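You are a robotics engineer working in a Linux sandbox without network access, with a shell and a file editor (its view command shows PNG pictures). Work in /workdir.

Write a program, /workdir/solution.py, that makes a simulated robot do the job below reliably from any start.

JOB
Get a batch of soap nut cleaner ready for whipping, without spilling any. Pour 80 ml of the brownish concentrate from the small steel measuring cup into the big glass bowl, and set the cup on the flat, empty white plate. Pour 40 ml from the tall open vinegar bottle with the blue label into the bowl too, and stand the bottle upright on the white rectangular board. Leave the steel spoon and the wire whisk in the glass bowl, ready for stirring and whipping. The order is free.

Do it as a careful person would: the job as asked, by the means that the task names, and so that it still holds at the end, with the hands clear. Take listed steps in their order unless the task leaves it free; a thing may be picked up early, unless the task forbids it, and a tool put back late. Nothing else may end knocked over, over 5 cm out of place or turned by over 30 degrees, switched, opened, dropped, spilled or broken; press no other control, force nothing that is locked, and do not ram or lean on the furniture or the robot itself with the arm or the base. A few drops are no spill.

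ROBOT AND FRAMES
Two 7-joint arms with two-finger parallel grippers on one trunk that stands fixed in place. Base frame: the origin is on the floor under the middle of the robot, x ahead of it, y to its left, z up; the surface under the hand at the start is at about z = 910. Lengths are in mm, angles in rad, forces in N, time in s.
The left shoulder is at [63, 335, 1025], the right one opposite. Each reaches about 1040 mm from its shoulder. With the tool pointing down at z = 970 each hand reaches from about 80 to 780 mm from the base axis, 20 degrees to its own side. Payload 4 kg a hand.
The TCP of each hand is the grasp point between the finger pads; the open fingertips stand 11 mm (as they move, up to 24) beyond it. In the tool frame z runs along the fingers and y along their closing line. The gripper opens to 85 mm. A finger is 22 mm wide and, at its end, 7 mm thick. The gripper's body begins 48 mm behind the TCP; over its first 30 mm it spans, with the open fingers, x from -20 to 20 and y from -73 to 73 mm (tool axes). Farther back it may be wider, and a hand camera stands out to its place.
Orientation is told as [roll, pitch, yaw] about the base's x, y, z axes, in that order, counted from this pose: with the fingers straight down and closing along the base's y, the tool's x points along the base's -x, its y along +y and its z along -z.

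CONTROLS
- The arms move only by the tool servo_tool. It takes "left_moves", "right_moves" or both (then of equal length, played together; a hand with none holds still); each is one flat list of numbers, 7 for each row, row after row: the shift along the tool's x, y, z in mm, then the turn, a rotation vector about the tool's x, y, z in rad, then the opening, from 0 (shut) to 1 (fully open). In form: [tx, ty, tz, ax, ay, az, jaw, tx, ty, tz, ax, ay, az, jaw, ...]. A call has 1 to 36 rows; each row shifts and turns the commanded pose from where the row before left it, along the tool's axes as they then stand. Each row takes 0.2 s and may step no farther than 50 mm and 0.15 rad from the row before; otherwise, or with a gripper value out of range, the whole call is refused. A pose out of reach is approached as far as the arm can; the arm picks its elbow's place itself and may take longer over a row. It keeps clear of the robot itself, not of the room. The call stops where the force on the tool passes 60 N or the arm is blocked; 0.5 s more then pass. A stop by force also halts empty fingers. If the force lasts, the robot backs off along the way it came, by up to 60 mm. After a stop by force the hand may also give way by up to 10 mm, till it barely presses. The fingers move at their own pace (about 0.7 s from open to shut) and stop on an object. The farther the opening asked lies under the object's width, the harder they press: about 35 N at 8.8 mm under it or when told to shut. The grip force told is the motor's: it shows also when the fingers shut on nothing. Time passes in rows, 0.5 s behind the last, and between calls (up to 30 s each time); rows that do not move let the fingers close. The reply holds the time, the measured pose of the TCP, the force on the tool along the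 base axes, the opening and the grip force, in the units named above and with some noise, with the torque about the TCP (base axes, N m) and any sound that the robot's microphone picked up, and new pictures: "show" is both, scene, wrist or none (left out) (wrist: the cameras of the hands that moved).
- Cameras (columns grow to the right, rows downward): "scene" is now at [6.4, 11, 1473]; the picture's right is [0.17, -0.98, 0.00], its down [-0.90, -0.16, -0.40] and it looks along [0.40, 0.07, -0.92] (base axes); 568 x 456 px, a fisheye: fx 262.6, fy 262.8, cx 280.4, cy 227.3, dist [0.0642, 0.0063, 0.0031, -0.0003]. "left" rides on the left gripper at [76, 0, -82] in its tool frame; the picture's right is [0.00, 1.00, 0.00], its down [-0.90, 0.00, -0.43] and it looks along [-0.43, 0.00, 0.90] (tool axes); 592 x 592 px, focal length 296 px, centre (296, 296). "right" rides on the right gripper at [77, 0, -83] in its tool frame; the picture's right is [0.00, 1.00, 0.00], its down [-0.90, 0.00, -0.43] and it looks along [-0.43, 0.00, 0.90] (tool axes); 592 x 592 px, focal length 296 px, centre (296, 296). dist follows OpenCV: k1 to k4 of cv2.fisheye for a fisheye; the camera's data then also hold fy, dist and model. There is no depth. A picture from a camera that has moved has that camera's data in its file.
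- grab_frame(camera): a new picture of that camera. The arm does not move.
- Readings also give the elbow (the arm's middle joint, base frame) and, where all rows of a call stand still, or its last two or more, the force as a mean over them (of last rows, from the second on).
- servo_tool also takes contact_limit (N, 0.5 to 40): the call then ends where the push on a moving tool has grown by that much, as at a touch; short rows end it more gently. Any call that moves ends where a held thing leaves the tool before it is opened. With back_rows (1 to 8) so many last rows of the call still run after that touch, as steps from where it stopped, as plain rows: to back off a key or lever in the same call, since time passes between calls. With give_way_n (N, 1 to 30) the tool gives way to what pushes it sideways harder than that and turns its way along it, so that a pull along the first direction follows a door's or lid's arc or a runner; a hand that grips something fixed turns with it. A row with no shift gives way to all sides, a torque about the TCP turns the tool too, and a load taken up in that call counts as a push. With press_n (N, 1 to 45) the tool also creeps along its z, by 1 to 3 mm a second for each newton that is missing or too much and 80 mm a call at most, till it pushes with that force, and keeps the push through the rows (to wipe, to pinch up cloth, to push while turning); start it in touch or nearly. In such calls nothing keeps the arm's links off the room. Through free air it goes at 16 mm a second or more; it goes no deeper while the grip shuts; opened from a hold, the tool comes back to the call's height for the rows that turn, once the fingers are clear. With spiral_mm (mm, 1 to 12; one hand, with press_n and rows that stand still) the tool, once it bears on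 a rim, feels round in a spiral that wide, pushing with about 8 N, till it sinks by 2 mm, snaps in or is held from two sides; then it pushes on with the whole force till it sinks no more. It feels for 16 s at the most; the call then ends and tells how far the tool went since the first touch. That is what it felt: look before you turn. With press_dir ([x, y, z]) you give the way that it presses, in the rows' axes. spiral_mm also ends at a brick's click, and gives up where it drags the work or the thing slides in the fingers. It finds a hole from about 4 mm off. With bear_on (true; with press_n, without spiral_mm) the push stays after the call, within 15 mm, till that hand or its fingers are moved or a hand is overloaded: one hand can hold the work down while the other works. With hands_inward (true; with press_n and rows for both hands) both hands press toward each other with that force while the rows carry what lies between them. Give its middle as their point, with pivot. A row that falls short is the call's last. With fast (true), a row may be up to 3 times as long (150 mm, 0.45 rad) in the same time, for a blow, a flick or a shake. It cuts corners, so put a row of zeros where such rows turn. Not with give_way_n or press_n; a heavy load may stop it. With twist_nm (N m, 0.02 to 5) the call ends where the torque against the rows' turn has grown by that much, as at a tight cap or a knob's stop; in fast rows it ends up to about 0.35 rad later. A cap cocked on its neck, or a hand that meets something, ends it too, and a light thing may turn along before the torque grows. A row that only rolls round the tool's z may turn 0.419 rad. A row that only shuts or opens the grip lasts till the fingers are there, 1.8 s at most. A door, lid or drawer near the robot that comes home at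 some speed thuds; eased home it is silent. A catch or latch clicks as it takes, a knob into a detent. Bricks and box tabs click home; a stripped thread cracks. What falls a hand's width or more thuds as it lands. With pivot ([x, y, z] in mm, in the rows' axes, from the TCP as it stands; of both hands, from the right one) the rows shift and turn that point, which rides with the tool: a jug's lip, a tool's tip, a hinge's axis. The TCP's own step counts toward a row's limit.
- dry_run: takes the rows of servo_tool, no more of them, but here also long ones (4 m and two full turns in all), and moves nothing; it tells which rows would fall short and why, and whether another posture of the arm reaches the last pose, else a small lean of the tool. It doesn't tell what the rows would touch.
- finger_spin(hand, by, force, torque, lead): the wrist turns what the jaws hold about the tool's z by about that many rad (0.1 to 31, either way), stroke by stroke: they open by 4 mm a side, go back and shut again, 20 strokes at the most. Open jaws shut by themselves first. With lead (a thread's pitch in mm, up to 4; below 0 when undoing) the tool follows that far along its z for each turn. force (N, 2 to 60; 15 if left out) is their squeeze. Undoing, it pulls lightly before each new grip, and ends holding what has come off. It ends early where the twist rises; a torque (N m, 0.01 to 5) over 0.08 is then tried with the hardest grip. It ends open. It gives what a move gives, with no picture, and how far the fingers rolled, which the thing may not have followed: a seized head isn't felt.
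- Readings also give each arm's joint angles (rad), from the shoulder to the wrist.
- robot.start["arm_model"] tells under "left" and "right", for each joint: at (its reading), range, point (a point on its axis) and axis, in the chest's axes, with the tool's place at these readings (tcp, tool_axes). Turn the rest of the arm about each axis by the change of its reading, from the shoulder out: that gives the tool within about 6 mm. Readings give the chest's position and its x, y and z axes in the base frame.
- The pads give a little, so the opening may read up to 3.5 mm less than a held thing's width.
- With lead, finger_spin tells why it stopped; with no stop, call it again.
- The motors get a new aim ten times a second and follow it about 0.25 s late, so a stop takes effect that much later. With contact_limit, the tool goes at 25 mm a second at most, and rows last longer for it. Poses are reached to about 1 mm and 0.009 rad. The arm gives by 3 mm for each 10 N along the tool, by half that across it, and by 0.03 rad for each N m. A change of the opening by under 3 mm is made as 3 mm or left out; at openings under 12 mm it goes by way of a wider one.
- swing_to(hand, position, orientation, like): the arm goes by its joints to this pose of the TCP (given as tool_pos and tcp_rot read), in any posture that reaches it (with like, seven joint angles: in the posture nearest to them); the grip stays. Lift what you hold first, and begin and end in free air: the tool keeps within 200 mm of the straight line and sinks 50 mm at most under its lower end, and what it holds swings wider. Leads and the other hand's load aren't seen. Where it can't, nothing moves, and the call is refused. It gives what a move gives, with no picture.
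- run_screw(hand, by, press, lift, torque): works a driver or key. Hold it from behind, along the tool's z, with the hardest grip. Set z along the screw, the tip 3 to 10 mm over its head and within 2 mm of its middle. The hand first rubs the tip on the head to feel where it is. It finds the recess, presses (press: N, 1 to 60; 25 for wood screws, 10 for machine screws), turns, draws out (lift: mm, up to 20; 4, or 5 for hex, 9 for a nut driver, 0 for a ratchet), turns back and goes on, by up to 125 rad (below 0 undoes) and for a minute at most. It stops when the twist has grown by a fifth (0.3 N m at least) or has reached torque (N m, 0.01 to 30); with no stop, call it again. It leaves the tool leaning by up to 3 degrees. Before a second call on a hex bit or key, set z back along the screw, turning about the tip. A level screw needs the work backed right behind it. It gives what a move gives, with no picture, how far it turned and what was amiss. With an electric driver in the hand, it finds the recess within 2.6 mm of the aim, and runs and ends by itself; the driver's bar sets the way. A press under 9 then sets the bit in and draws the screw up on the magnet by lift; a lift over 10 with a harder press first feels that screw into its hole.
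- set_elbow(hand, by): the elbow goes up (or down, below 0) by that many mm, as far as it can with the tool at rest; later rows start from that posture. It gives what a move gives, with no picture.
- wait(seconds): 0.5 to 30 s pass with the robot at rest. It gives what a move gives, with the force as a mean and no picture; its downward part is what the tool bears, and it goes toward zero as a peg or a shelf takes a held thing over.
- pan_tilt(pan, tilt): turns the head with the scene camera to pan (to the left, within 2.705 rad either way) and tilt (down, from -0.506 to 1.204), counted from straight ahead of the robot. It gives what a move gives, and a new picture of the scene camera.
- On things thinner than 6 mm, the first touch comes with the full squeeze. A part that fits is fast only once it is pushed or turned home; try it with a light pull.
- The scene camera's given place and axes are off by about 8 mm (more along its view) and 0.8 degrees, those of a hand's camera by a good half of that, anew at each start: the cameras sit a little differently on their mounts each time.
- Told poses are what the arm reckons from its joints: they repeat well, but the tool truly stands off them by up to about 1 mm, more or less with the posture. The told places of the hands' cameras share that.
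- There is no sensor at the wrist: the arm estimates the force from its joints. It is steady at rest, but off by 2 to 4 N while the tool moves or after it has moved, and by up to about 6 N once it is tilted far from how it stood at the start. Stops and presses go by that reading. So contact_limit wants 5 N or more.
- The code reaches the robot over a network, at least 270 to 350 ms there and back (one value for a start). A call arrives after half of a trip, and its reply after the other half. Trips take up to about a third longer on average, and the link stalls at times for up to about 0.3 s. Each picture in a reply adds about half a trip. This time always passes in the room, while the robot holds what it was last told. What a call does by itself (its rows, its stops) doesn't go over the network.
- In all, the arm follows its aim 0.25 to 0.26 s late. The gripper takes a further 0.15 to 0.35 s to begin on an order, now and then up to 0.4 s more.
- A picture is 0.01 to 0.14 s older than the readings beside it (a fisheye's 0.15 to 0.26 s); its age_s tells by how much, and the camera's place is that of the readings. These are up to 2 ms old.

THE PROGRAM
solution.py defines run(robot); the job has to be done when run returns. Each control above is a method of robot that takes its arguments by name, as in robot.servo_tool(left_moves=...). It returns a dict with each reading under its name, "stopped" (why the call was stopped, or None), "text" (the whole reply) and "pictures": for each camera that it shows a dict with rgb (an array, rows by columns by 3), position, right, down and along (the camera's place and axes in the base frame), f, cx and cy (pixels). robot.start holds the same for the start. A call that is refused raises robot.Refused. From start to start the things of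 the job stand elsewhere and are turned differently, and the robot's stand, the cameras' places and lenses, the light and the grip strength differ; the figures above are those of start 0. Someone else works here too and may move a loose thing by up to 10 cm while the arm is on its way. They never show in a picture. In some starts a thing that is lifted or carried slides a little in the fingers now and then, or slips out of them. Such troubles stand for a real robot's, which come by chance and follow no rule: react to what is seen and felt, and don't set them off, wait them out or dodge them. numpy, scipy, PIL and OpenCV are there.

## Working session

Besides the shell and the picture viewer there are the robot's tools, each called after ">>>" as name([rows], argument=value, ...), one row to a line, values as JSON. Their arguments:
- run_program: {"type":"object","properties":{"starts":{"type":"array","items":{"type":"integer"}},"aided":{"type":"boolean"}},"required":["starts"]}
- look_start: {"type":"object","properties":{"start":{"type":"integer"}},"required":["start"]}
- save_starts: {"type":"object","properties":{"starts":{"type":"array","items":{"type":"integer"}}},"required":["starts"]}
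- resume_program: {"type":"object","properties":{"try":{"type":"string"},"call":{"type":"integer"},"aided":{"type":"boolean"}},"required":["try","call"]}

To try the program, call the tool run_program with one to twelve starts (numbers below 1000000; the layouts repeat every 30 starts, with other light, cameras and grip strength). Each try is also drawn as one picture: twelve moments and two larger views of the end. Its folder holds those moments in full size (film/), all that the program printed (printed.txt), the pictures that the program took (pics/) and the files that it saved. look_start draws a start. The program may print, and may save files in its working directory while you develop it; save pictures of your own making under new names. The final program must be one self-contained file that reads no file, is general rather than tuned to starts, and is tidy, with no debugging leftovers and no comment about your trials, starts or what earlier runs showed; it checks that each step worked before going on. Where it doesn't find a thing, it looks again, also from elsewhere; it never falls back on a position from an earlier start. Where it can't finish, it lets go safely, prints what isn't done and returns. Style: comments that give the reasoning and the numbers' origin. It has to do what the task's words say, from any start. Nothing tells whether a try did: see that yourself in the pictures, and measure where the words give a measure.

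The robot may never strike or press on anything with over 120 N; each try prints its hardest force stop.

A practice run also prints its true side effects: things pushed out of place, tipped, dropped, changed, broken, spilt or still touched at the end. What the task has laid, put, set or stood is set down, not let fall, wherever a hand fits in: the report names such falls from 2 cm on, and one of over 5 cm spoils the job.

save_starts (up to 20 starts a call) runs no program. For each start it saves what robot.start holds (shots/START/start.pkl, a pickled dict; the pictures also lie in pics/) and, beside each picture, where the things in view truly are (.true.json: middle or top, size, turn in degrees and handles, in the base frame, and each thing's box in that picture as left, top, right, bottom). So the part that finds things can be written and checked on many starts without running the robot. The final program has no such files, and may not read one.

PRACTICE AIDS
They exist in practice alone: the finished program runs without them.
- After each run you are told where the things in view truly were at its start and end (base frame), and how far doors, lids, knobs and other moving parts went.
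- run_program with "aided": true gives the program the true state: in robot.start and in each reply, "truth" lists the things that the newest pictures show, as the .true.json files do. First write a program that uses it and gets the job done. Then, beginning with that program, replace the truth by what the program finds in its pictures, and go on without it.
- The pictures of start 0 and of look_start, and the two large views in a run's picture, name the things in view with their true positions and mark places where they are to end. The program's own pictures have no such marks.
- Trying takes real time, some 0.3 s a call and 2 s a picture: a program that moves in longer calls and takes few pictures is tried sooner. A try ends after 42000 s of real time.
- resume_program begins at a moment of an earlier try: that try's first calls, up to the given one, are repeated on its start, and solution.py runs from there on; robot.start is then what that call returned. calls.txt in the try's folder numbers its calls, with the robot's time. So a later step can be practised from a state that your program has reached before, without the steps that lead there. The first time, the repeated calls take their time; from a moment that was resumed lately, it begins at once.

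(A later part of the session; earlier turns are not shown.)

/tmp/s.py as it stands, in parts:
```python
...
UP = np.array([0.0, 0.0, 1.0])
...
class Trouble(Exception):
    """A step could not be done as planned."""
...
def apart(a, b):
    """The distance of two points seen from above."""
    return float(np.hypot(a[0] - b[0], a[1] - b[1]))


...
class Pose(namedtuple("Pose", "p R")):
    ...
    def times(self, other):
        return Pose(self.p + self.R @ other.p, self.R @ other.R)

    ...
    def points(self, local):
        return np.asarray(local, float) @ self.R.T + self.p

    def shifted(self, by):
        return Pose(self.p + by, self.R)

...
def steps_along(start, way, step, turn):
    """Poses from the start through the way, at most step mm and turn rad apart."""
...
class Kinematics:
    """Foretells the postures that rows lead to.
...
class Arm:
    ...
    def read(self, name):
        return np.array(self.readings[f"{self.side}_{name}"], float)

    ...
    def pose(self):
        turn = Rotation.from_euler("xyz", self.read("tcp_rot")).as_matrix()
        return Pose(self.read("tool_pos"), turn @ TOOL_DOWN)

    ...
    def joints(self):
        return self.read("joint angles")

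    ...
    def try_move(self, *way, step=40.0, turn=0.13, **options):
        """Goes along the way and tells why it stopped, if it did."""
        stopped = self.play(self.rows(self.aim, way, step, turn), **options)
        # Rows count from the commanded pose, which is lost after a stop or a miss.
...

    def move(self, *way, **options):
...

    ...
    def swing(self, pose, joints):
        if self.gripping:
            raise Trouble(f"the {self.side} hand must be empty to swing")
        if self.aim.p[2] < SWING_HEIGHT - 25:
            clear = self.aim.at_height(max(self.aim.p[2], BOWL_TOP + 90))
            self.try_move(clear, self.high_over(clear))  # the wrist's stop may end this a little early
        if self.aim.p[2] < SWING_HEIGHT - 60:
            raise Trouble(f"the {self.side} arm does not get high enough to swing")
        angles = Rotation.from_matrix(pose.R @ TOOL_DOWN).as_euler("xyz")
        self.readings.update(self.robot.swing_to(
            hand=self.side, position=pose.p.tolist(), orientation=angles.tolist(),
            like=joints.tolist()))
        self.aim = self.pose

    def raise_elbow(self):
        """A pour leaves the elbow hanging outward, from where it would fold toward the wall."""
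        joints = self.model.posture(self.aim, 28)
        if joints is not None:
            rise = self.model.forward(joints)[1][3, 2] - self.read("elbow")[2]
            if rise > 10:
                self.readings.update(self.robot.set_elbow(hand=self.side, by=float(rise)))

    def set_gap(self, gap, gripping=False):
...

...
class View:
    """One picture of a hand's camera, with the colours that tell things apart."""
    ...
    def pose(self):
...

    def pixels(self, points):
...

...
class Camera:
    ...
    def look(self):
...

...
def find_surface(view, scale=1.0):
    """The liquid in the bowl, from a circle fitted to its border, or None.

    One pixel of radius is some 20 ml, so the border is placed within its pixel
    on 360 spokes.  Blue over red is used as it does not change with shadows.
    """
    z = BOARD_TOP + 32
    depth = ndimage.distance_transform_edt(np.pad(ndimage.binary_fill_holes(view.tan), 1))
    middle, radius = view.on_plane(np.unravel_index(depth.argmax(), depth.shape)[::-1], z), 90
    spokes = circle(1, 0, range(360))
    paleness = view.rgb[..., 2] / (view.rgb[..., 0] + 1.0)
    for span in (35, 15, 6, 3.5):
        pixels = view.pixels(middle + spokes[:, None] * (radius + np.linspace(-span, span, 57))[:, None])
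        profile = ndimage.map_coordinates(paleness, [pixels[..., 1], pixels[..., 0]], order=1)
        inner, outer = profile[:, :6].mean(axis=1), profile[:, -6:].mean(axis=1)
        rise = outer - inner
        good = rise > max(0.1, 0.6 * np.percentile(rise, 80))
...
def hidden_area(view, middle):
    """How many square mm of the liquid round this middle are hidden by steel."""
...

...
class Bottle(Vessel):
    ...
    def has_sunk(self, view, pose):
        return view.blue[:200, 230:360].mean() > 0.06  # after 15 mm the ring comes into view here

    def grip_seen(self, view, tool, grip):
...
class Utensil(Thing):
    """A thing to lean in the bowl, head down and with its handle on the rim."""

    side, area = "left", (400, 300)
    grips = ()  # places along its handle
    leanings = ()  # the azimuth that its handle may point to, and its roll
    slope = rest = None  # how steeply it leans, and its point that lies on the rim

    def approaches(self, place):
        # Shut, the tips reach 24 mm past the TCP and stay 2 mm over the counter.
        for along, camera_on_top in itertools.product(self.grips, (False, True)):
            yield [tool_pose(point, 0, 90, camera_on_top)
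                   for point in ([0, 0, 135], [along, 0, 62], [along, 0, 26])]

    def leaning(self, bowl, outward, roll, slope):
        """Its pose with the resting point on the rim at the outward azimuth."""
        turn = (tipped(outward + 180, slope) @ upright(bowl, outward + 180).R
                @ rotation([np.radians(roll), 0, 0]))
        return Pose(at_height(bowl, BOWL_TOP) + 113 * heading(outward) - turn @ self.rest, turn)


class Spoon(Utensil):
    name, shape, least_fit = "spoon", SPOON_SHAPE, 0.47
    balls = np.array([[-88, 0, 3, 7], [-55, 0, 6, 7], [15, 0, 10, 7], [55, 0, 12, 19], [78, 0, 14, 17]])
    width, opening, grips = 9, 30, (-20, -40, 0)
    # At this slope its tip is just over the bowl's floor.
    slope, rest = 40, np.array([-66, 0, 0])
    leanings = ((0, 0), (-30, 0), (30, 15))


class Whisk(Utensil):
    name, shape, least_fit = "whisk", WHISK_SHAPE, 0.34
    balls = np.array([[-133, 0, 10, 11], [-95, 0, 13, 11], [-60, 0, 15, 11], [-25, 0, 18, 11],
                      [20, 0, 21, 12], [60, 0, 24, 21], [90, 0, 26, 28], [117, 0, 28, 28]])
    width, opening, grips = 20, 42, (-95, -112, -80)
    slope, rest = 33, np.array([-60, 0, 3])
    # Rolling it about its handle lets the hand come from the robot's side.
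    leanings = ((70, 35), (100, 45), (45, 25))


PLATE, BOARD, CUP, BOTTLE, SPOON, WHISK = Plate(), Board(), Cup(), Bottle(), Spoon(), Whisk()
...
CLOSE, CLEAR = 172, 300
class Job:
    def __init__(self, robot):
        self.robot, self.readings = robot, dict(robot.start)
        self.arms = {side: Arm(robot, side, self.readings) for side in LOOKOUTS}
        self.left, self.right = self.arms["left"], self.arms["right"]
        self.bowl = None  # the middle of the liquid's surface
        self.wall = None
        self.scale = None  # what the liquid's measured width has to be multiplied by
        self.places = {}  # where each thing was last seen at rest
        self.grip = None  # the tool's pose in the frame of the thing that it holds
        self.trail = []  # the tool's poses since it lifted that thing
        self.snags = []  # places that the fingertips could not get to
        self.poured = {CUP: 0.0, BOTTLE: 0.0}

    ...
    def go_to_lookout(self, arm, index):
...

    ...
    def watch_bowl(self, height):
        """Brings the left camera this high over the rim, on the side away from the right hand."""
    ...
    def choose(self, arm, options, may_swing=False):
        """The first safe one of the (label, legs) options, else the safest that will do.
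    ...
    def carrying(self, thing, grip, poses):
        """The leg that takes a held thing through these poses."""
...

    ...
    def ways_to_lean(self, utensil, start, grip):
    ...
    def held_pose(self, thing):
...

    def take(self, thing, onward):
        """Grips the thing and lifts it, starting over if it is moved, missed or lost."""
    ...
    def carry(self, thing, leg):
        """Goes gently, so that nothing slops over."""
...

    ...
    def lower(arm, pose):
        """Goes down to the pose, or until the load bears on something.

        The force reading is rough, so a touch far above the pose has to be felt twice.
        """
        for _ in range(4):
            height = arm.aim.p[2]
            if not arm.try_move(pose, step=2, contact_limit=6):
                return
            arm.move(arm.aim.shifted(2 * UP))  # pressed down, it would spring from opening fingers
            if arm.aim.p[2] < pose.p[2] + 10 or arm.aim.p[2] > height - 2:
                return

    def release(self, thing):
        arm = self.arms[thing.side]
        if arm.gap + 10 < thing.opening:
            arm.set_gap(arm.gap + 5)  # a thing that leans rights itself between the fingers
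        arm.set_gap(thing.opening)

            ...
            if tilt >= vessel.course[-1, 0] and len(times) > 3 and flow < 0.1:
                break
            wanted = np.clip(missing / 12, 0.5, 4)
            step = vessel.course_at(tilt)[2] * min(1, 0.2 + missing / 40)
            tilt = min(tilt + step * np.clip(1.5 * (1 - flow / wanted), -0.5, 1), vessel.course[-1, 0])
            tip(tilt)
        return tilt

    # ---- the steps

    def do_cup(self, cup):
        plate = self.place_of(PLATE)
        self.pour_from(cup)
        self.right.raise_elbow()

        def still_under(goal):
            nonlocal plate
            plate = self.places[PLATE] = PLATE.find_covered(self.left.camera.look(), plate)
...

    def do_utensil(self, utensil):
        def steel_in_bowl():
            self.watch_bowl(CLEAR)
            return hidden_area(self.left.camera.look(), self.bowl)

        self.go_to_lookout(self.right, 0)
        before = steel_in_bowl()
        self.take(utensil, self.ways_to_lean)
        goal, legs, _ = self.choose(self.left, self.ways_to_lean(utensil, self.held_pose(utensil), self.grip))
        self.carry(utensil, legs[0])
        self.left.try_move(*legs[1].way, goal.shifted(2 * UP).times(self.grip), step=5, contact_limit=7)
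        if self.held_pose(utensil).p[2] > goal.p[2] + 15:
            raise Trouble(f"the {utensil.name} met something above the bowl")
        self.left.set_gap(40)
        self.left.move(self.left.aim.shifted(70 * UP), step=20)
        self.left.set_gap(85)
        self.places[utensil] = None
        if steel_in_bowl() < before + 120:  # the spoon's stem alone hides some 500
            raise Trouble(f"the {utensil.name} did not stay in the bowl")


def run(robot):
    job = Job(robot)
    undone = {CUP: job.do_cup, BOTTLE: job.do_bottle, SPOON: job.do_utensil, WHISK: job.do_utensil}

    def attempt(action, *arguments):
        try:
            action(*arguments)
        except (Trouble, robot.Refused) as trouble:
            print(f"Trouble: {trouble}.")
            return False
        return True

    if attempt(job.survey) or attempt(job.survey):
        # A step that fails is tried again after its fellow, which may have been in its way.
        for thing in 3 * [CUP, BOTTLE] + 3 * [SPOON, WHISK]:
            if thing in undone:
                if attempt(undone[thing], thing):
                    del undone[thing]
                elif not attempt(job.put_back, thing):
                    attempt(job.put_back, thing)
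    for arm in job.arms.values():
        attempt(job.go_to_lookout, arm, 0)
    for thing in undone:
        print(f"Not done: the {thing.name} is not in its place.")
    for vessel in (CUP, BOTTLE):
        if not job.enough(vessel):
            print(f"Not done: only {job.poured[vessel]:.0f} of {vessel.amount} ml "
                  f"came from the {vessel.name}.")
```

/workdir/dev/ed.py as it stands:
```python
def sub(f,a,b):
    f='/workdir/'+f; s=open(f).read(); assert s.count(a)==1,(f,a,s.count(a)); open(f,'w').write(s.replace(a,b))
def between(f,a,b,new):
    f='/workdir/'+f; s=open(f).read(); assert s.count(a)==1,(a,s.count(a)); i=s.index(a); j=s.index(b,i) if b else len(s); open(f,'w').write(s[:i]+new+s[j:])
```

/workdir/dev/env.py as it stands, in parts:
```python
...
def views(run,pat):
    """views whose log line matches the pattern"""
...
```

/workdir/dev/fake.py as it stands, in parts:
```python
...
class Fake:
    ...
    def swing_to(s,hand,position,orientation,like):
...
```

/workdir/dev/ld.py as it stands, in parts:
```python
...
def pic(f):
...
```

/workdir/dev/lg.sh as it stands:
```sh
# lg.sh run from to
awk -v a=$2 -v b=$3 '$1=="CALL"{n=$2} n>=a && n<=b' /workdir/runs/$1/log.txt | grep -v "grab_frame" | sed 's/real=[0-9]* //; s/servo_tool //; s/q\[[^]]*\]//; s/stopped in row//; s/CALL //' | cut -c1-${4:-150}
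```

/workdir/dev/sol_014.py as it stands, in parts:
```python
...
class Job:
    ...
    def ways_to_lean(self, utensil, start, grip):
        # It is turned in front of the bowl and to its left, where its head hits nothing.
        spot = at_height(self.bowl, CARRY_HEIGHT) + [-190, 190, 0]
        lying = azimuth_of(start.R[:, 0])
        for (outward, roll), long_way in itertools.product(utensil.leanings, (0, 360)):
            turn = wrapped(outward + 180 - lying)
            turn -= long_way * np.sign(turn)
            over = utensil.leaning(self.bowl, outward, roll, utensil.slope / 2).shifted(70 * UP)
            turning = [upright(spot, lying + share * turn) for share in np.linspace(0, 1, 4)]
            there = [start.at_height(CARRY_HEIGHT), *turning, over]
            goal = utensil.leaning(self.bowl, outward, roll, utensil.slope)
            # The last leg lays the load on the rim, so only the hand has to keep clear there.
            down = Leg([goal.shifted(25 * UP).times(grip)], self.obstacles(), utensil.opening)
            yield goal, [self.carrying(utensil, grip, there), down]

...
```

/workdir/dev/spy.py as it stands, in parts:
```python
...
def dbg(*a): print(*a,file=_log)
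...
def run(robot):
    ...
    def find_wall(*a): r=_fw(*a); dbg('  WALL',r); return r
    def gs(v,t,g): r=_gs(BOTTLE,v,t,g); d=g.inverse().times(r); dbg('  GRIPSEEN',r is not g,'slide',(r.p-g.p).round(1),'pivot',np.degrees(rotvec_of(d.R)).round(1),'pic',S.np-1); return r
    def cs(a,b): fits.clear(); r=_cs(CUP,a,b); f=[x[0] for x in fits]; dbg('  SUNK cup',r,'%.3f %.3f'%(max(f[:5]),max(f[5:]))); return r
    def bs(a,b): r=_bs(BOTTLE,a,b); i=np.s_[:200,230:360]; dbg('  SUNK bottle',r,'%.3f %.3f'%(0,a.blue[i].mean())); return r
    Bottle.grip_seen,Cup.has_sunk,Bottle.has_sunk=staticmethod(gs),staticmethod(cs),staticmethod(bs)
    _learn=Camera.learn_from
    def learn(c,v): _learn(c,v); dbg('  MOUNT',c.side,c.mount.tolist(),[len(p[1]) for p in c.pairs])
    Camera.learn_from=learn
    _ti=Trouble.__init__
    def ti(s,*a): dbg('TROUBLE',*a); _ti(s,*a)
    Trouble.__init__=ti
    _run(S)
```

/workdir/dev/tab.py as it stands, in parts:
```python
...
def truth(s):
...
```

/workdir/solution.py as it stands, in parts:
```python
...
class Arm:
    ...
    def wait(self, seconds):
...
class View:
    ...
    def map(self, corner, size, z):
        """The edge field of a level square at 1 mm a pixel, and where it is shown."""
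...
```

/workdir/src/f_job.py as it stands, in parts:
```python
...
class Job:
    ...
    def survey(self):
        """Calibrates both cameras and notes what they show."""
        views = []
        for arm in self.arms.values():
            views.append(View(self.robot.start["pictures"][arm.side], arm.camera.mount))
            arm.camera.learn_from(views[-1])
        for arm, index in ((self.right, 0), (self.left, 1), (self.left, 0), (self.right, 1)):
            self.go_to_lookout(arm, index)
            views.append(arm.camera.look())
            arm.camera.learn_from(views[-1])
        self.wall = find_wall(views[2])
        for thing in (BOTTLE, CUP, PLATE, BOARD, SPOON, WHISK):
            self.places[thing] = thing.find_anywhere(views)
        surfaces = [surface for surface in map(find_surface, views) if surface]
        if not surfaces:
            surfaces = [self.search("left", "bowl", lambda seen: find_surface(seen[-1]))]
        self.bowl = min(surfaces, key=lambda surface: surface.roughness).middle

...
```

View /workdir/runs/014_start110/film.png

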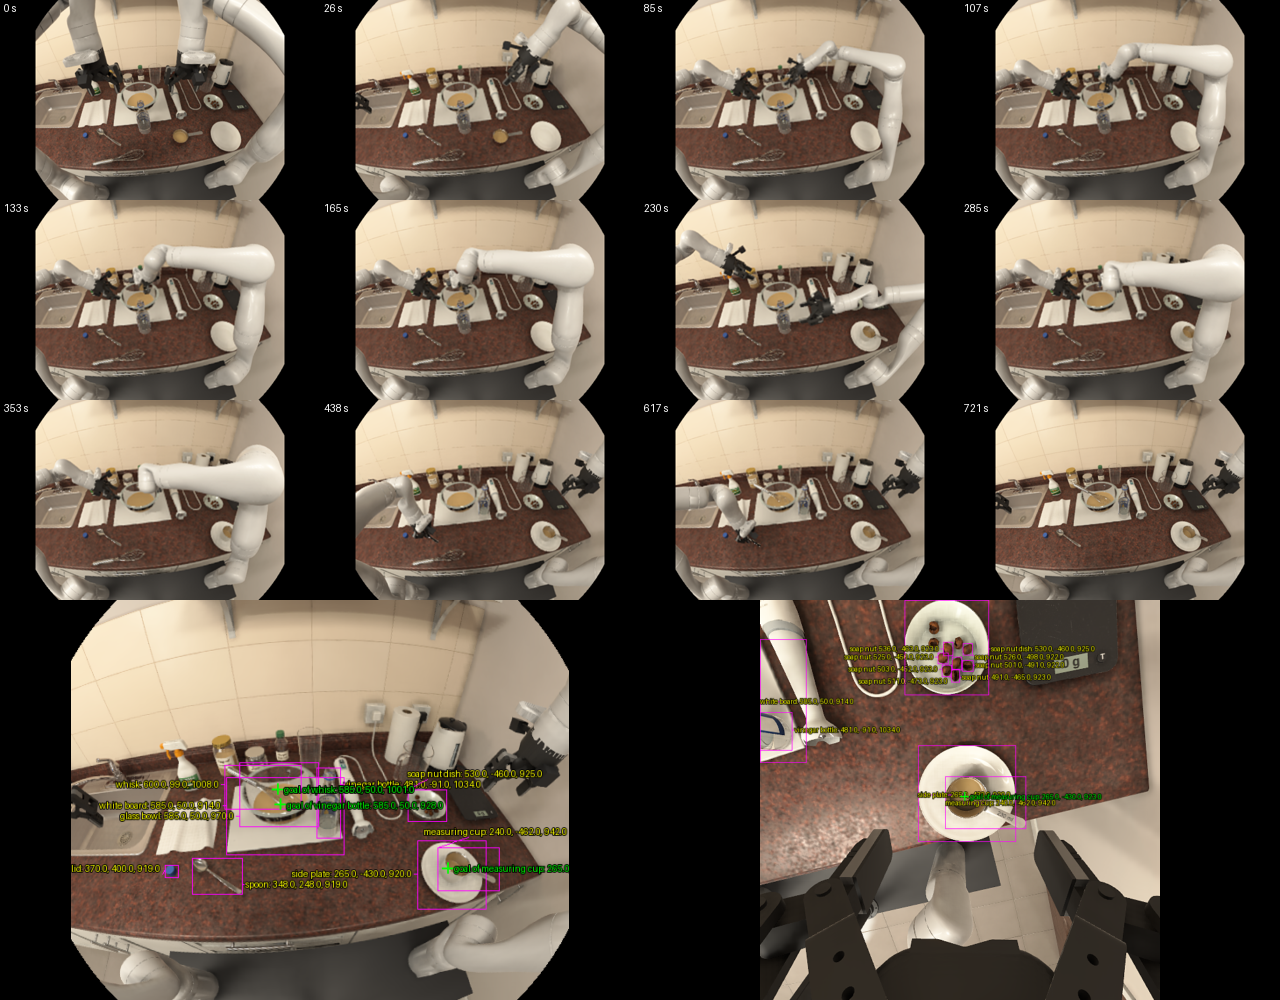

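```bash
cd /workdir && cat > /tmp/e.py <<'EOF'
exec(open('/workdir/dev/ed.py').read())
A,B,C,D,E,F=('src/%s.py'%n for n in('a_head','b_arm','c_camera','d_find','e_things','f_job'))
sub(D,'''    depth = ndimage.distance_transform_edt(np.pad(ndimage.binary_fill_holes(view.tan), 1))
''','''    # The whisk's handle cuts a gap of up to 20 px through the patch.
    patch = cv2.morphologyEx(cv2.medianBlur(view.tan, 5), cv2.MORPH_CLOSE, np.ones((21, 21)))
    depth = ndimage.distance_transform_edt(np.pad(ndimage.binary_fill_holes(patch), 1))
''')
between(B,'''        self.readings.update(self.robot.swing_to(''','''    def raise_elbow''','''        for _ in range(4):
            try:
                self.readings.update(self.robot.swing_to(
                    hand=self.side, position=pose.p.tolist(), orientation=angles.tolist(),
                    like=joints.tolist()))
            except self.robot.Refused:  # from a step further on, its search may find a way
                self.try_move(next(steps_along(self.aim, [pose], 40, 0.13)))
            else:
                self.aim = self.pose
                return
        raise Trouble(f"the {self.side} arm finds no way to swing")

''')
sub(E,'''        return view.blue[:200, 230:360].mean() > 0.06  # after 15 mm the ring comes into view here
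''','''        # After some 15 mm the ring comes into the top of the picture; the label stays lower.
        first_row = view.pixels(pose.points(self.ring - 8 * UP))[:, 1].max()
        return view.blue[int(np.clip(first_row, 0, 150)):200, 230:360].mean() > 0.06
''')
sub(E,'''    slope = rest = None  # how steeply it leans, and its point that lies on the rim
''','''    slope = rest = None  # how steeply it leans, and its point that lies on the rim
    hides = None  # square mm of the liquid: half of what it covers at the least
''')
sub(E,'''    width, opening, grips = 9, 30, (-20, -40, 0)
''','''    width, opening, grips, hides = 9, 30, (-20, -40, 0), 150
''')
sub(E,'''    width, opening, grips = 20, 42, (-95, -112, -80)
''','''    width, opening, grips, hides = 20, 42, (-95, -112, -80), 350
''')
sub(F,'''            yield goal, [self.carrying(utensil, grip, there), down]''','''            yield (outward, roll), [self.carrying(utensil, grip, there), down]''')
sub(F,'''        self.poured = {CUP''','''        self.hidden = {}  # how much of the liquid was hidden when a utensil was brought
        self.poured = {CUP''')
sub(F,'''    # ---- the steps
''','''    # ---- leaning

    def hidden_liquid(self):
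        self.watch_bowl(CLEAR)
        return hidden_area(self.left.camera.look(), self.bowl)

    def lean(self, utensil):
        """Lays the held utensil on the bowl's rim, flatter if something lies under its head."""
        options = self.ways_to_lean(utensil, self.held_pose(utensil), self.grip)
        leaning, legs, _ = self.choose(self.left, options)
        self.carry(utensil, legs[0])
        over = self.left.aim
        for flatter in (0, 14, 28):
            goal = utensil.leaning(self.bowl, *leaning, utensil.slope - flatter)
            down = [goal.shifted(height * UP).times(self.grip) for height in (25, 2)]
            self.left.try_move(*down, step=5, contact_limit=7)
            if self.held_pose(utensil).p[2] < goal.p[2] + 15:
                break
            self.left.move(over, step=10)
        else:
            raise Trouble(f"the {utensil.name} met something above the bowl")
        self.left.set_gap(40)  # any wider, a finger would come down on the rim
        self.left.move(self.left.aim.shifted(70 * UP), step=20)
        self.left.set_gap(85)
        self.places[utensil] = None

    # ---- the steps
''')
between(F,'''    def do_utensil(self, utensil):''','''

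def run(robot)''','''    def do_utensil(self, utensil):
        self.go_to_lookout(self.right, 0)
        before = self.hidden_liquid()
        if before < self.hidden.get(utensil, before) + utensil.hides:  # else it is in already
            self.take(utensil, self.ways_to_lean)
            self.hidden = {utensil: before}
            self.lean(utensil)
            if self.hidden_liquid() < before + utensil.hides:
                raise Trouble(f"the {utensil.name} did not stay in the bowl")
''')
sub(F,'''        # A step that fails is tried again after its fellow, which may have been in its way.
        for thing in 3 * [CUP, BOTTLE] + 3 * [SPOON, WHISK]:''','''        # A step that fails is tried again, also after its fellow, which may have been in its way.
        for thing in 3 * [CUP, BOTTLE] + 2 * (3 * [SPOON] + 2 * [WHISK]):''')
sub('dev/spy.py','''    _ti=Trouble.__init__''','''    _rate,_ch=Kinematics.rate,Job.choose; rates=[]
    def rate(*a): r=_rate(*a); rates.append(r); return r
    def ch(j,arm,*a,**k):
        rates.clear()
        try: return _ch(j,arm,*a,**k)
        finally:
            if len(rates)>1 or rates[0]<1: dbg('  CHOOSE',_sys._getframe(1).f_code.co_name,arm.joints.tolist(),len(rates),'best %.2f'%max(rates),np.round(rates[:14],2).tolist())
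    Kinematics.rate,Job.choose=rate,ch
    _ti=Trouble.__init__''')
EOF
python /tmp/e.py; cat > /tmp/t.py <<'EOF'
exec(open('/workdir/dev/env.py').read())
old={}; exec(open('/workdir/dev/sol_014.py').read(),old)
for d in sorted(glob.glob('/workdir/runs/01[234]_*'))[int(sys.argv[1])::2]:
    fs=sorted(glob.glob(d+'/pics/*left.png')); fs=fs[:4]+fs[4:-14:9]+fs[-14:]+sorted(glob.glob(d+'/pics/*right.png'))[:3]; o=[]
    bowl=truth(int(d.split('start')[-1])%30)['glass bowl']['centre']
    for f in fs:
        v=View(pic(f[:-4]),np.zeros(6)); a,b=old['find_surface'](v),find_surface(v); n=f.split('/')[-1][:5]
        if bool(a)!=bool(b): o.append(n+('+' if b else '-'))
        elif a and abs(a.volume-b.volume)>0.5: o.append(n+'d%.1f'%(a.volume-b.volume))
        if b and apart(b.middle,bowl)>30: o.append(n+'FAR%.2f'%b.roughness)
    print(d.split('/')[-1],*o,flush=True)
EOF
export OMP_NUM_THREADS=1; (python /tmp/t.py 0 >v/u0.txt & python /tmp/t.py 1 > v/u1.txt; wait); cat v/u0.txt v/u1.txt | cut -c1-160
```

```text
012_start13 000_l+ 334_ld-0.5 335_ld-0.6 337_ld-0.5 365_ld-10.6
012_start18
012_start28 000_l+
013_start32 000_l+ 364_ld-2.0 365_ld-1.2
013_start41 000_l+ 327_l+ 328_ld-2.5 329_ld-2.4 330_ld-2.3 336_l+ 360_ld-1.7 361_ld-1.7
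013_start46 000_l-
013_start51 000_ld19.1
013_start53 000_ld-19.2 000_lFAR0.54
013_start56 000_ld-6.3 370_ld-2.6 371_ld-0.9
014_start100 000_l+ 393_l+ 395_l+ 397_l+ 399_l+ 401_l+ 403_l+ 405_l+ 407_l+ 409_l+ 011_r-
014_start102
014_start104 360_ld-0.9
014_start106 000_ld-61.9
014_start108 000_ld-1.4 395_ld-0.6 396_l+
014_start110 450_ld-178.4
012_start15
012_start25 379_l+
012_start6 000_l+ 365_ld-0.8 366_ld-0.9 367_ld-0.8 368_ld-1.2 397_ld-1.4
013_start39 390_ld-2.7 391_ld-2.9 392_ld-3.0 393_ld-2.9 433_ld-0.6 434_ld-0.7
013_start44 000_ld-1.7 000_lFAR0.51
013_start47 000_ld-195.4
013_start52 000_l+ 304_ld-1.1 388_l+ 431_l+ 433_ld-0.5 434_ld-0.6
013_start54 000_ld-7.0
013_start57 000_l+ 348_ld-1.0 350_ld-1.0 351_ld-0.9 367_ld-0.7
014_start101 000_ld-8.2 389_l+ 391_l+ 393_l+ 395_l+ 397_l+ 399_l+ 402_l+ 404_l+ 406_l+ 408_l+ 410_l+ 412_l+ 414_l+ 416_l+
014_start103 000_l+
014_start105
014_start107 376_ld-0.6
014_start109
014_start111
```

```bash
cd /workdir && python - <<'EOF'
exec(open('/workdir/dev/ed.py').read())
sub('src/f_job.py','map(find_surface, views) if','map(find_surface, views[2:]) if')
EOF
cat src/*.py dev/spy.py > solution.py && python dev/fake.py "[20,11]"
```

```text
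20 t=246 wall31r arm36r BIGSWINGr c@50 hover-bottle:1.00#3(0s) b@80
11 t=255 wall36r arm36r BIGSWINGr c@50 hover-bottle:1.00#2(0s) b@50 take-spoon:1.00#5(0s) lean-spoon:1.00#5(0s)
```

>>> run_program(starts=[110,104,101,109], aided=true)

```text
start 110: the program ran to its end; ended at 520 s after 345 calls; force stops 0; side effects: none; picture: runs/015_start110/film.png
truly, at the start (base frame, mm): measuring cup middle [300.0, -192.0, 936.0], turned -90.0 degrees; glass bowl middle [585.0, 50.0, 970.0], turned -90.0 degrees; side plate middle [265.0, -430.0, 920.0], turned 23.0 degrees; vinegar bottle middle [390.0, 31.0, 1026.0], turned 90.0 degrees; white board middle [585.0, 50.0, 914.0], turned -88.0 degrees; spoon middle [353.0, 247.0, 919.0], turned 57.0 degrees; whisk middle [221.0, 181.0, 937.0], turned -81.0 degrees; whipping disc middle [447.0, -193.0, 942.0], turned to -0.0 degrees (shut 0.0, open 360.0); blender foot middle [524.0, -193.0, 941.0], turned -90.0 degrees; lid middle [370.0, 400.0, 919.0], turned -90.0 degrees
truly, at the end (base frame, mm): measuring cup middle [240.0, -460.0, 942.0], turned -130.0 degrees; glass bowl middle [585.0, 50.0, 970.0], turned -90.0 degrees; side plate middle [265.0, -430.0, 920.0], turned 23.0 degrees; vinegar bottle middle [482.0, -90.0, 1034.0], turned 94.0 degrees; white board middle [585.0, 50.0, 914.0], turned -88.0 degrees; spoon middle [610.0, 70.0, 976.0], turned 178.0 degrees; whisk middle [587.0, 100.0, 1010.0], turned -111.0 degrees; lid middle [370.0, 400.0, 919.0], turned -90.0 degrees; soap nut middle [491.0, -465.0, 923.0], turned -90.0 degrees; soap nut middle [503.0, -452.0, 923.0], turned -90.0 degrees; soap nut middle [501.0, -491.0, 922.0], turned -90.0 degrees; soap nut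 middle [511.0, -473.0, 923.0], turned -90.0 degrees; soap nut middle [525.0, -450.0, 923.0], turned -90.0 degrees; soap nut dish middle [530.0, -460.0, 925.0], turned -90.0 degrees; soap nut middle [536.0, -463.0, 923.0], turned -90.0 degrees; soap nut middle [526.0, -498.0, 922.0], turned -90.0 degrees
truly, parts that move: whipping disc turns from 0 (shut) to 360 (open) degrees: -0 at the start, -0 to -0 on the way, -0 at the end; blender high speed button slides from 0 (shut) to 3 (open) mm: -0 at the start, -0 to -0 on the way, -0 at the end; top drawer slides from 0 (shut) to 635 (open) mm: 0 at the start, 0 to 0 on the way, 0 at the end; blender low speed button slides from 0 (shut) to 3 (open) mm: -0 at the start, -0 to -0 on the way, -0 at the end; spray bottle trigger turns from 0 (shut) to 20 (open) degrees: -0 at the start, -0 to -0 on the way, -0 at the end; second drawer slides from 0 (shut) to 635 (open) mm: 0 at the start, 0 to 0 on the way, 0 at the end
Poured 80 ml from the cup.
Poured 40 ml from the bottle.

start 104: the program ran to its end; ended at 529 s after 336 calls; force stops 0; side effects: none; picture: runs/015_start104/film.png
truly, at the start (base frame, mm): measuring cup middle [300.0, -92.0, 936.0], turned -90.0 degrees; glass bowl middle [585.0, 150.0, 970.0], turned -90.0 degrees; side plate middle [340.0, -364.0, 920.0], turned 179.0 degrees; vinegar bottle middle [370.0, 158.0, 1026.0], turned 125.0 degrees; white board middle [585.0, 150.0, 914.0], turned -88.0 degrees; spoon middle [333.0, 340.0, 919.0], turned 0.0 degrees; whisk middle [230.0, 330.0, 937.0], turned -90.0 degrees; whipping disc middle [447.0, -93.0, 942.0], turned to -0.0 degrees (shut 0.0, open 360.0); blender foot middle [524.0, -93.0, 941.0], turned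 -90.0 degrees; lid middle [370.0, 500.0, 919.0], turned -90.0 degrees; soap nut middle [503.0, -352.0, 923.0], turned -90.0 degrees; soap nut middle [491.0, -365.0, 923.0], turned -90.0 degrees; soap nut middle [525.0, -350.0, 923.0], turned -90.0 degrees; soap nut middle [552.0, -341.0, 923.0], turned -90.0 degrees; soap nut middle [511.0, -373.0, 923.0], turned -90.0 degrees; soap nut dish middle [530.0, -360.0, 925.0], turned -90.0 degrees
truly, at the end (base frame, mm): measuring cup middle [334.0, -335.0, 942.0], turned 103.0 degrees; glass bowl middle [585.0, 150.0, 970.0], turned -90.0 degrees; side plate middle [340.0, -364.0, 920.0], turned 179.0 degrees; vinegar bottle middle [483.0, 13.0, 1034.0], turned 145.0 degrees; white board middle [585.0, 150.0, 914.0], turned -88.0 degrees; spoon middle [643.0, 148.0, 987.0], turned -180.0 degrees; whisk middle [595.0, 196.0, 1010.0], turned -112.0 degrees; lid middle [370.0, 500.0, 919.0], turned -90.0 degrees; soap nut middle [491.0, -365.0, 923.0], turned -90.0 degrees; soap nut middle [501.0, -391.0, 922.0], turned -90.0 degrees; soap nut middle [503.0, -352.0, 923.0], turned -90.0 degrees; soap nut middle [511.0, -373.0, 923.0], turned -90.0 degrees; soap nut middle [526.0, -398.0, 922.0], turned -90.0 degrees; soap nut middle [525.0, -350.0, 923.0], turned -90.0 degrees; kitchen scale tare button middle [450.0, -629.0, 929.0], slid to -0.0 (shut 0.0, open 2.0); soap nut dish middle [530.0, -360.0, 925.0], turned -90.0 degrees
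truly, parts that move: whipping disc turns from 0 (shut) to 360 (open) degrees: -0 at the start, -0 to -0 on the way, -0 at the end; kitchen scale tare button slides from 0 (shut) to 2 (open) mm: -0 at the start, -0 to -0 on the way, -0 at the end; top drawer slides from 0 (shut) to 635 (open) mm: 0 at the start, 0 to 0 on the way, 0 at the end; blender high speed button slides from 0 (shut) to 3 (open) mm: -0 at the start, -0 to -0 on the way, -0 at the end; blender low speed button slides from 0 (shut) to 3 (open) mm: -0 at the start, -0 to -0 on the way, -0 at the end; spray bottle trigger turns from 0 (shut) to 20 (open) degrees: -0 at the start, -0 to -0 on the way, -0 at the end; second drawer slides from 0 (shut) to 635 (open) mm: 0 at the start, 0 to 0 on the way, 0 at the end
Poured 79 ml from the cup.
Poured 39 ml from the bottle.

start 101: the program ran to its end; ended at 573 s after 358 calls; force stops 0; side effects: none; picture: runs/015_start101/film.png
truly, at the start (base frame, mm): measuring cup middle [400.0, -142.0, 936.0], turned -90.0 degrees; glass bowl middle [685.0, 100.0, 970.0], turned -90.0 degrees; side plate middle [369.0, -416.0, 920.0], turned -29.0 degrees; vinegar bottle middle [327.0, 218.0, 1026.0], turned 83.0 degrees; white board middle [685.0, 100.0, 914.0], turned -88.0 degrees; spoon middle [465.0, 206.0, 919.0], turned 63.0 degrees; whisk middle [387.0, 378.0, 937.0], turned -180.0 degrees; whipping disc middle [547.0, -143.0, 942.0], turned to -0.0 degrees (shut 0.0, open 360.0); blender foot middle [624.0, -143.0, 941.0], turned -90.0 degrees; lid middle [470.0, 450.0, 919.0], turned -90.0 degrees
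truly, at the end (base frame, mm): measuring cup middle [338.0, -443.0, 942.0], turned -140.0 degrees; glass bowl middle [685.0, 100.0, 970.0], turned -90.0 degrees; side plate middle [369.0, -416.0, 920.0], turned -29.0 degrees; vinegar bottle middle [583.0, -39.0, 1034.0], turned 53.0 degrees; white board middle [685.0, 100.0, 914.0], turned -88.0 degrees; spoon middle [706.0, 109.0, 972.0], turned -149.0 degrees; whisk middle [684.0, 149.0, 1011.0], turned -114.0 degrees; lid middle [470.0, 450.0, 919.0], turned -90.0 degrees; soap nut middle [591.0, -415.0, 923.0], turned -90.0 degrees; soap nut middle [601.0, -441.0, 922.0], turned -90.0 degrees; soap nut middle [603.0, -402.0, 923.0], turned -90.0 degrees
truly, parts that move: whipping disc turns from 0 (shut) to 360 (open) degrees: -0 at the start, -0 to -0 on the way, -0 at the end; top drawer slides from 0 (shut) to 635 (open) mm: 0 at the start, 0 to 0 on the way, 0 at the end; blender high speed button slides from 0 (shut) to 3 (open) mm: -0 at the start, -0 to -0 on the way, -0 at the end; blender low speed button slides from 0 (shut) to 3 (open) mm: -0 at the start, -0 to -0 on the way, -0 at the end; kitchen scale tare button slides from 0 (shut) to 2 (open) mm: -0 at the start, -0 to -0 on the way, -0 at the end; spray bottle trigger turns from 0 (shut) to 20 (open) degrees: -0 at the start, -0 to -0 on the way, -0 at the end; second drawer slides from 0 (shut) to 635 (open) mm: 0 at the start, 0 to 0 on the way, 0 at the end
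Poured 80 ml from the cup.
Poured 41 ml from the bottle.

start 109: the program ran to its end; ended at 521 s after 346 calls; force stops 0; side effects: none; picture: runs/015_start109/film.png
truly, at the start (base frame, mm): measuring cup middle [300.0, -92.0, 936.0], turned -90.0 degrees; glass bowl middle [585.0, 150.0, 970.0], turned -90.0 degrees; side plate middle [261.0, -343.0, 920.0], turned 94.0 degrees; vinegar bottle middle [203.0, -23.0, 1026.0], turned 20.0 degrees; white board middle [585.0, 150.0, 914.0], turned -88.0 degrees; spoon middle [305.0, 324.0, 919.0], turned 90.0 degrees; whisk middle [230.0, 330.0, 937.0], turned -90.0 degrees; whipping disc middle [447.0, -93.0, 942.0], turned to -0.0 degrees (shut 0.0, open 360.0); blender foot middle [524.0, -93.0, 941.0], turned -90.0 degrees
truly, at the end (base frame, mm): measuring cup middle [241.0, -380.0, 942.0], turned -120.0 degrees; glass bowl middle [585.0, 150.0, 970.0], turned -90.0 degrees; side plate middle [261.0, -343.0, 920.0], turned 94.0 degrees; vinegar bottle middle [483.0, 9.0, 1034.0], turned -20.0 degrees; white board middle [585.0, 150.0, 914.0], turned -88.0 degrees; spoon middle [614.0, 176.0, 978.0], turned 175.0 degrees; whisk middle [592.0, 198.0, 1009.0], turned -111.0 degrees; lid middle [370.0, 500.0, 919.0], turned -90.0 degrees; soap nut middle [491.0, -365.0, 923.0], turned -90.0 degrees; soap nut middle [501.0, -391.0, 922.0], turned -90.0 degrees; soap nut middle [503.0, -352.0, 923.0], turned -90.0 degrees; soap nut middle [511.0, -373.0, 923.0], turned -90.0 degrees; soap nut middle [526.0, -398.0, 922.0], turned -90.0 degrees; soap nut middle [525.0, -350.0, 923.0], turned -90.0 degrees; kitchen scale tare button middle [450.0, -629.0, 929.0], slid to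 -0.0 (shut 0.0, open 2.0); soap nut dish middle [530.0, -360.0, 925.0], turned -90.0 degrees
truly, parts that move: whipping disc turns from 0 (shut) to 360 (open) degrees: -0 at the start, -0 to -0 on the way, -0 at the end; kitchen scale tare button slides from 0 (shut) to 2 (open) mm: -0 at the start, -0 to -0 on the way, -0 at the end; blender high speed button slides from 0 (shut) to 3 (open) mm: -0 at the start, -0 to -0 on the way, -0 at the end; top drawer slides from 0 (shut) to 635 (open) mm: 0 at the start, 0 to 0 on the way, 0 at the end; blender low speed button slides from 0 (shut) to 3 (open) mm: -0 at the start, -0 to -0 on the way, -0 at the end; spray bottle trigger turns from 0 (shut) to 20 (open) degrees: -0 at the start, -0 to -0 on the way, -0 at the end; second drawer slides from 0 (shut) to 635 (open) mm: 0 at the start, 0 to 0 on the way, 0 at the end
Poured 79 ml from the cup.
Poured 39 ml from the bottle.
```

```bash
cd /workdir; for s in 110 104 101 109; do echo "== $s"; grep -h "CHOOSE\|REFUSED\|TROUBLE\|WALL\|STOP\|SUNK.*True" runs/015_start$s/log.txt | sed 's/, / /g; s/\(\.[0-9][0-9]\)[0-9]/\1/g' | cut -c1-190; done; grep -h -B1 -A2 REFUSED runs/015_*/log.txt | cut -c1-150; grep "left.*q\[" runs/015_start110/log.txt | tail -42 | head -20 | sed 's/real=[0-9]* //; s/F\[.*\] gap/gap/' | cut -c1-130
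```

```text
== 110
  WALL -800
  CHOOSE reach [-1.32 0.28 -1.84 1.37 0.01 1.42 0.56] 2 best 0.97 [-0.2 0.97]
  CHOOSE pour [-1.65 0.49 -1.87 2.10 -0.49 1.02 1.58] 1 best 0.97 [0.97]
  CHOOSE reach [-1.97 0.32 -0.49 1.99 -0.45 1.55 2.51] 1 best 0.78 [0.78]
  CHOOSE pour [-0.90 0.45 -1.58 2.02 -1.01 0.47 1.71] 1 best 0.78 [0.78]
  CHOOSE hover [-0.74 0.52 -1.1 1.71 -0.92 0.47 1.61] 3 best 1.00 [-0.7 -0.35 1.0]
  CHOOSE reach [-0.86 0.50 -1.32 1.30 -0.09 1.20 0.93] 3 best 0.79 [0.29 0.07 0.79]
== 104
  WALL -700
  CHOOSE reach [-1.32 0.28 -1.85 1.37 0.02 1.42 0.56] 2 best 0.91 [-0.35 0.91]
  CHOOSE pour [-1.39 0.36 -1.88 2.11 -0.64 0.80 1.51] 1 best 0.79 [0.79]
  CHOOSE hover [-0.02 0.80 -0.79 1.09 -0.24 0.88 1.11] 11 best 1.00 [0.59 0.54 0.12 0.06 -0.2 -0.06 -0.22 0.55 0.38 -0.32 1.0]
  CHOOSE reach [-1.02 0.53 -1.25 1.24 -0.16 1.36 1.13] 17 best 1.00 [-1.96 -1.96 -1.96 -1.96 -3.01 -3.01 -3.01 -3.01 -0.14 -0.14 -0.14 -0.14 -2.01 -2.01]
  CHOOSE reach [1.32 0.32 0.53 1.99 0.55 1.47 -2.39] 1 best 0.78 [0.78]
  CHOOSE pour [-0.36 0.52 -1.47 1.93 -0.65 0.08 1.23] 1 best 0.78 [0.78]
  CHOOSE hover [-0.50 0.59 -1.15 1.67 -0.63 0.22 1.28] 4 best 0.72 [-0.03 0.45 0.07 0.72]
  CHOOSE reach [-1.01 0.54 -1.28 1.23 -0.13 1.36 1.10] 2 best 0.73 [0.12 0.73]
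  CHOOSE lean [-1.38 0.59 -2.09 1.81 0.50 1.64 2.39] 2 best 1.00 [-0.25 1.0]
  CHOOSE reach [-1.01 0.53 -1.26 1.23 -0.15 1.36 1.12] 1 best 0.80 [0.8]
== 101
  WALL -750
  CHOOSE reach [-1.32 0.28 -1.85 1.37 0.02 1.42 0.56] 2 best 0.77 [-0.86 0.77]
  CHOOSE pour [-1.05 0.52 -1.47 1.87 -0.41 0.90 1.45] 1 best 0.78 [0.78]
  CHOOSE hover [0.04 0.99 -0.67 0.60 -0.26 1.20 1.17] 2 best 0.99 [0.41 0.99]
CALL 143 t=207.5 real=503 do_cup servo_tool right [373.6 -414.5 957.4] q[-1.8 0.4 -0.9 2.3 -0.9 0.8 2.4] F[-0.1 0.4 -1.8] gap 77.5 STOP stopped in row 23 (right hand): the force on the tool 
  CHOOSE reach [-2.03 0.26 -0.77 2.12 -0.67 1.29 2.29] 1 best 0.78 [0.78]
  CHOOSE reach [-0.50 0.52 -1.59 2.28 0.25 -0.22 0.35] 1 best 0.78 [0.78]
  CHOOSE pour [-0.07 0.44 -1.30 1.89 0.16 -0.02 0.30] 1 best 0.78 [0.78]
  CHOOSE hover [-0.52 0.89 -1.35 1.35 0.29 0.42 0.63] 2 best 1.00 [-0.36 1.0]
  CHOOSE reach [-0.56 0.65 -0.95 0.89 -0.12 1.41 1.05] 17 best 1.00 [0.14 0.12 0.12 0.07 0.12 0.09 -0.24 -0.27 0.22 0.21 0.21 0.02 0.0 0.15]
  CHOOSE reach [-0.47 0.59 -1.32 1.50 0.58 1.48 1.19] 21 best 1.00 [0.14 0.14 0.12 0.12 0.07 -0.13 0.12 0.08 -0.24 -0.27 0.22 0.22 0.21 0.21]
  CHOOSE reach [-0.47 0.59 -1.32 1.50 0.58 1.48 1.19] 21 best 1.00 [0.14 0.14 0.12 0.12 0.08 0.02 -0.15 0.09 0.11 -0.11 0.22 0.22 0.21 0.22]
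  CHOOSE lean [-0.40 0.45 -1.36 1.48 0.44 1.55 1.03] 5 best 1.00 [0.14 -0.01 0.22 -0.12 1.0]
  CHOOSE lean [-0.83 0.51 -1.21 1.35 0.48 1.59 -0.34] 1 best 0.98 [0.98]
== 109
  WALL -710
  CHOOSE reach [-1.31 0.28 -1.84 1.37 0.01 1.42 0.56] 2 best 0.84 [-1.09 0.84]
  CHOOSE pour [-1.39 0.36 -1.86 2.11 -0.65 0.81 1.53] 1 best 0.92 [0.92]
  CHOOSE hover [-0.02 0.80 -0.79 1.1 -0.25 0.87 1.11] 33 best 0.35 [0.06 0.06 0.35 0.05 -1.27 0.16 -0.29 -0.11 0.33 -0.19 0.19 0.06 0.06 0.35]
  CHOOSE reach [-2.44 0.75 -1.58 2.11 -0.12 1.30 1.85] 151 best 0.77 [-0.06 -0.06 -0.07 -0.08 -0.41 -0.06 -0.06 -0.07 -0.08 -0.41 -0.06 -0.06 -0.07 -0.08]
  CHOOSE pour [-0.97 0.48 -1.59 2.02 -0.77 1.15 1.84] 1 best 0.78 [0.78]
  CHOOSE hover [-0.43 0.50 -0.99 1.67 -0.98 0.30 1.56] 3 best 1.00 [-0.02 0.44 1.0]
  CHOOSE reach [-1.01 0.54 -1.27 1.23 -0.14 1.36 1.11] 1 best 0.78 [0.78]
CALL 153 t=216.1 reach<watch_bowl servo_tool left [540.2 171.3 1210.2] q[-0.9 0.5 -1.4 1.3 -0.1 1.2 0.9] gap 85.0  
CALL 173 t=250.7 reach<watch_bowl servo_tool left [540.8 172.1 1081.3] q[-0.9 0.6 -1.3 1.6 -0.0 0.9 1.0] gap 85.0  
CALL 276 t=353.8 reach<watch_bowl servo_tool left [539.9 172.5 1210.4] q[-0.9 0.5 -1.3 1.3 -0.1 1.2 0.9] gap 85.0  
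CALL 280 t=362.4 reach<watch servo_tool left [374.0 143.3 1234.3] q[-1.8 0.6 -2.2 2.0 -0.4 0.7 1.0] gap 85.0  
CALL 290 t=386.2 reach<watch_bowl servo_tool left [541.1 171.8 1209.7] q[-0.9 0.5 -1.3 1.3 -0.1 1.2 0.9] gap 85.0  
CALL 293 t=388.6 reach<take servo_tool left [539.9 172.0 1238.1] q[-0.8 0.5 -1.3 1.2 -0.1 1.3 0.9] gap 85.0  
CALL 294 t=392.3 reach<take swing_to left [324.3 254.9 1238.2] q[-1.5 0.4 -2.4 1.5 0.4 1.8 1.4] gap 85.0  
CALL 295 t=394.2 reach<take servo_tool left [352.0 245.6 1044.9] q[-1.0 0.3 -1.6 1.8 0.3 1.3 1.4] gap 85.0  
CALL 297 t=398.2 close_in<take servo_tool left [351.9 245.7 1044.6] q[-1.0 0.3 -1.6 1.8 0.3 1.3 1.4] gap 30.0  
CALL 298 t=402.1 close_in<take servo_tool left [341.7 230.1 971.7] q[-0.8 0.4 -1.4 2.0 0.4 1.1 1.3] gap 30.0  
CALL 300 t=404.9 close_in<take servo_tool left [341.8 229.7 936.0] q[-0.7 0.4 -1.3 2.1 0.5 1.0 1.2] gap 30.0  
CALL 302 t=407.6 lift<take servo_tool left [341.7 229.8 936.0] q[-0.7 0.4 -1.3 2.1 0.5 1.0 1.2] gap 9.8  
CALL 303 t=410.4 rises_to<lift servo_tool left [341.5 230.2 980.9] q[-0.8 0.4 -1.5 2.0 0.4 1.1 1.3] gap 9.8  
CALL 305 t=413.8 rises_to<lift servo_tool left [341.0 229.7 1094.6] q[-1.1 0.3 -1.7 1.7 0.3 1.5 1.5] gap 9.8  
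CALL 307 t=422.4 carry<lean servo_tool left [493.0 175.8 1095.8] q[-0.2 0.4 -0.8 1.4 0.3 1.4 -0.6] gap 9.8  
CALL 308 t=425.2 carry<lean servo_tool left [646.8 49.6 1101.2] q[0.3 0.7 -0.7 0.9 0.6 1.4 -0.8] gap 9.8  
CALL 309 t=429.6 lean<do_utensil servo_tool left [646.0 49.8 1015.4] q[0.3 0.5 -0.5 1.5 1.0 0.8 -1.3] gap 9.8  
CALL 310 t=431.7 lean<do_utensil servo_tool left [646.1 49.8 1015.3] q[0.3 0.5 -0.5 1.5 1.0 0.8 -1.3] gap 40.2  
CALL 311 t=433.3 lean<do_utensil servo_tool left [645.9 49.9 1084.1] q[0.3 0.5 -0.6 1.4 0.9 0.9 -1.1] gap 39.8  
CALL 312 t=435.6 lean<do_utensil servo_tool left [645.8 50.3 1084.9] q[0.3 0.5 -0.6 1.4 0.9 0.9 -1.1] gap 85.0  
```

```bash
cd /workdir && cat > dev/res1.py <<'EOF'


def run(robot):
    S=robot.start; print([k for k in S if not k.startswith(('left','right'))]); print({k:S[k] for k in S if k.startswith('left')})
    r=robot.wait(seconds=0.5); print({k:r[k] for k in r if k.startswith('left')})
EOF
cat src/*.py dev/res1.py > solution.py
```

```text
(no output)
```

>>> resume_program(try="014_start110", call=325, aided=true)

```text
start 110: the program ran to its end; ended at 443 s after 1 calls; force stops 0; side effects: dessert spoon is still touched; picture: runs/016_start110/film.png
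truly, at the start (base frame, mm): measuring cup middle [300.0, -192.0, 936.0], turned -90.0 degrees; glass bowl middle [585.0, 50.0, 970.0], turned -90.0 degrees; side plate middle [265.0, -430.0, 920.0], turned 23.0 degrees; vinegar bottle middle [390.0, 31.0, 1026.0], turned 90.0 degrees; white board middle [585.0, 50.0, 914.0], turned -88.0 degrees; spoon middle [353.0, 247.0, 919.0], turned 57.0 degrees; whisk middle [221.0, 181.0, 937.0], turned -81.0 degrees; whipping disc middle [447.0, -193.0, 942.0], turned to -0.0 degrees (shut 0.0, open 360.0); blender foot middle [524.0, -193.0, 941.0], turned -90.0 degrees; lid middle [370.0, 400.0, 919.0], turned -90.0 degrees
truly, at the end (base frame, mm): measuring cup middle [240.0, -462.0, 942.0], turned -130.0 degrees; glass bowl middle [585.0, 50.0, 970.0], turned -90.0 degrees; side plate middle [265.0, -430.0, 920.0], turned 23.0 degrees; vinegar bottle middle [481.0, -91.0, 1034.0], turned 90.0 degrees; white board middle [585.0, 50.0, 914.0], turned -88.0 degrees; spoon middle [352.0, 247.0, 1076.0], turned 56.0 degrees; whisk middle [221.0, 181.0, 937.0], turned -81.0 degrees; lid middle [370.0, 400.0, 919.0], turned -90.0 degrees; paper towel middle [555.0, 384.0, 914.0], its own corners [[435.0, 484.0, 910.0], [447.0, 273.0, 914.0], [672.0, 284.0, 911.0], [659.0, 503.0, 910.0]], 96% lying open; top drawer middle [486.0, 145.0, 777.0], slid to 0.0 (shut 0.0, open 635.0); soap nut middle [491.0, -465.0, 923.0], turned -90.0 degrees; soap nut middle [503.0, -452.0, 923.0], turned -90.0 degrees; soap nut middle [501.0, -491.0, 922.0], turned -90.0 degrees; soap nut middle [511.0, -473.0, 923.0], turned -90.0 degrees; soap nut middle [525.0, -450.0, 923.0], turned -90.0 degrees; soap nut dish middle [530.0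, -460.0, 925.0], turned -90.0 degrees
truly, parts that move: whipping disc turns from 0 (shut) to 360 (open) degrees: -0 at the start, -0 to -0 on the way, -0 at the end; blender high speed button slides from 0 (shut) to 3 (open) mm: -0 at the start, -0 to -0 on the way, -0 at the end; top drawer slides from 0 (shut) to 635 (open) mm: 0 at the start, 0 to 0 on the way, 0 at the end; blender low speed button slides from 0 (shut) to 3 (open) mm: -0 at the start, -0 to -0 on the way, -0 at the end; second drawer slides from 0 (shut) to 635 (open) mm: 0 at the start, 0 to 0 on the way, 0 at the end
['stopped', 'text', 't', 'chest position', 'chest axes', 'head pan, tilt', 'truth', 'pictures', 'arm_model']
{'left_tool_pos': [340.3, 230.1, 1094.0], 'left_tcp_rot': [0.0, 0.0, 0.995], 'left_contact_force': [-0.7, 0.7, -1.5], 'left_torque': [-0.12, 0.26, -0.1], 'left_finger_gap': 9.8, 'left_gripper_force': 33.9, 'left_joint angles': [-1.244, -0.108, -1.414, 1.71, -0.108, 1.449, 1.993], 'left_elbow': [33.0, 284.0, 1442.0], "left joints allow a turn about the tool's z of": [2.443, -6.109]}
{'left_tool_pos': [340.3, 230.2, 1093.7], 'left_tcp_rot': [0.0, 0.0, 0.995], 'left_contact_force': [-0.7, 0.7, -1.4], 'left_mean force': [-0.75, 0.67, -1.44], 'left_torque': [-0.11, 0.26, -0.12], 'left_finger_gap': 9.8, 'left_gripper_force': 33.8, 'left_joint angles': [-1.246, -0.108, -1.414, 1.712, -0.108, 1.449, 1.993], 'left_elbow': [33.0, 284.9, 1442.2]}
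```

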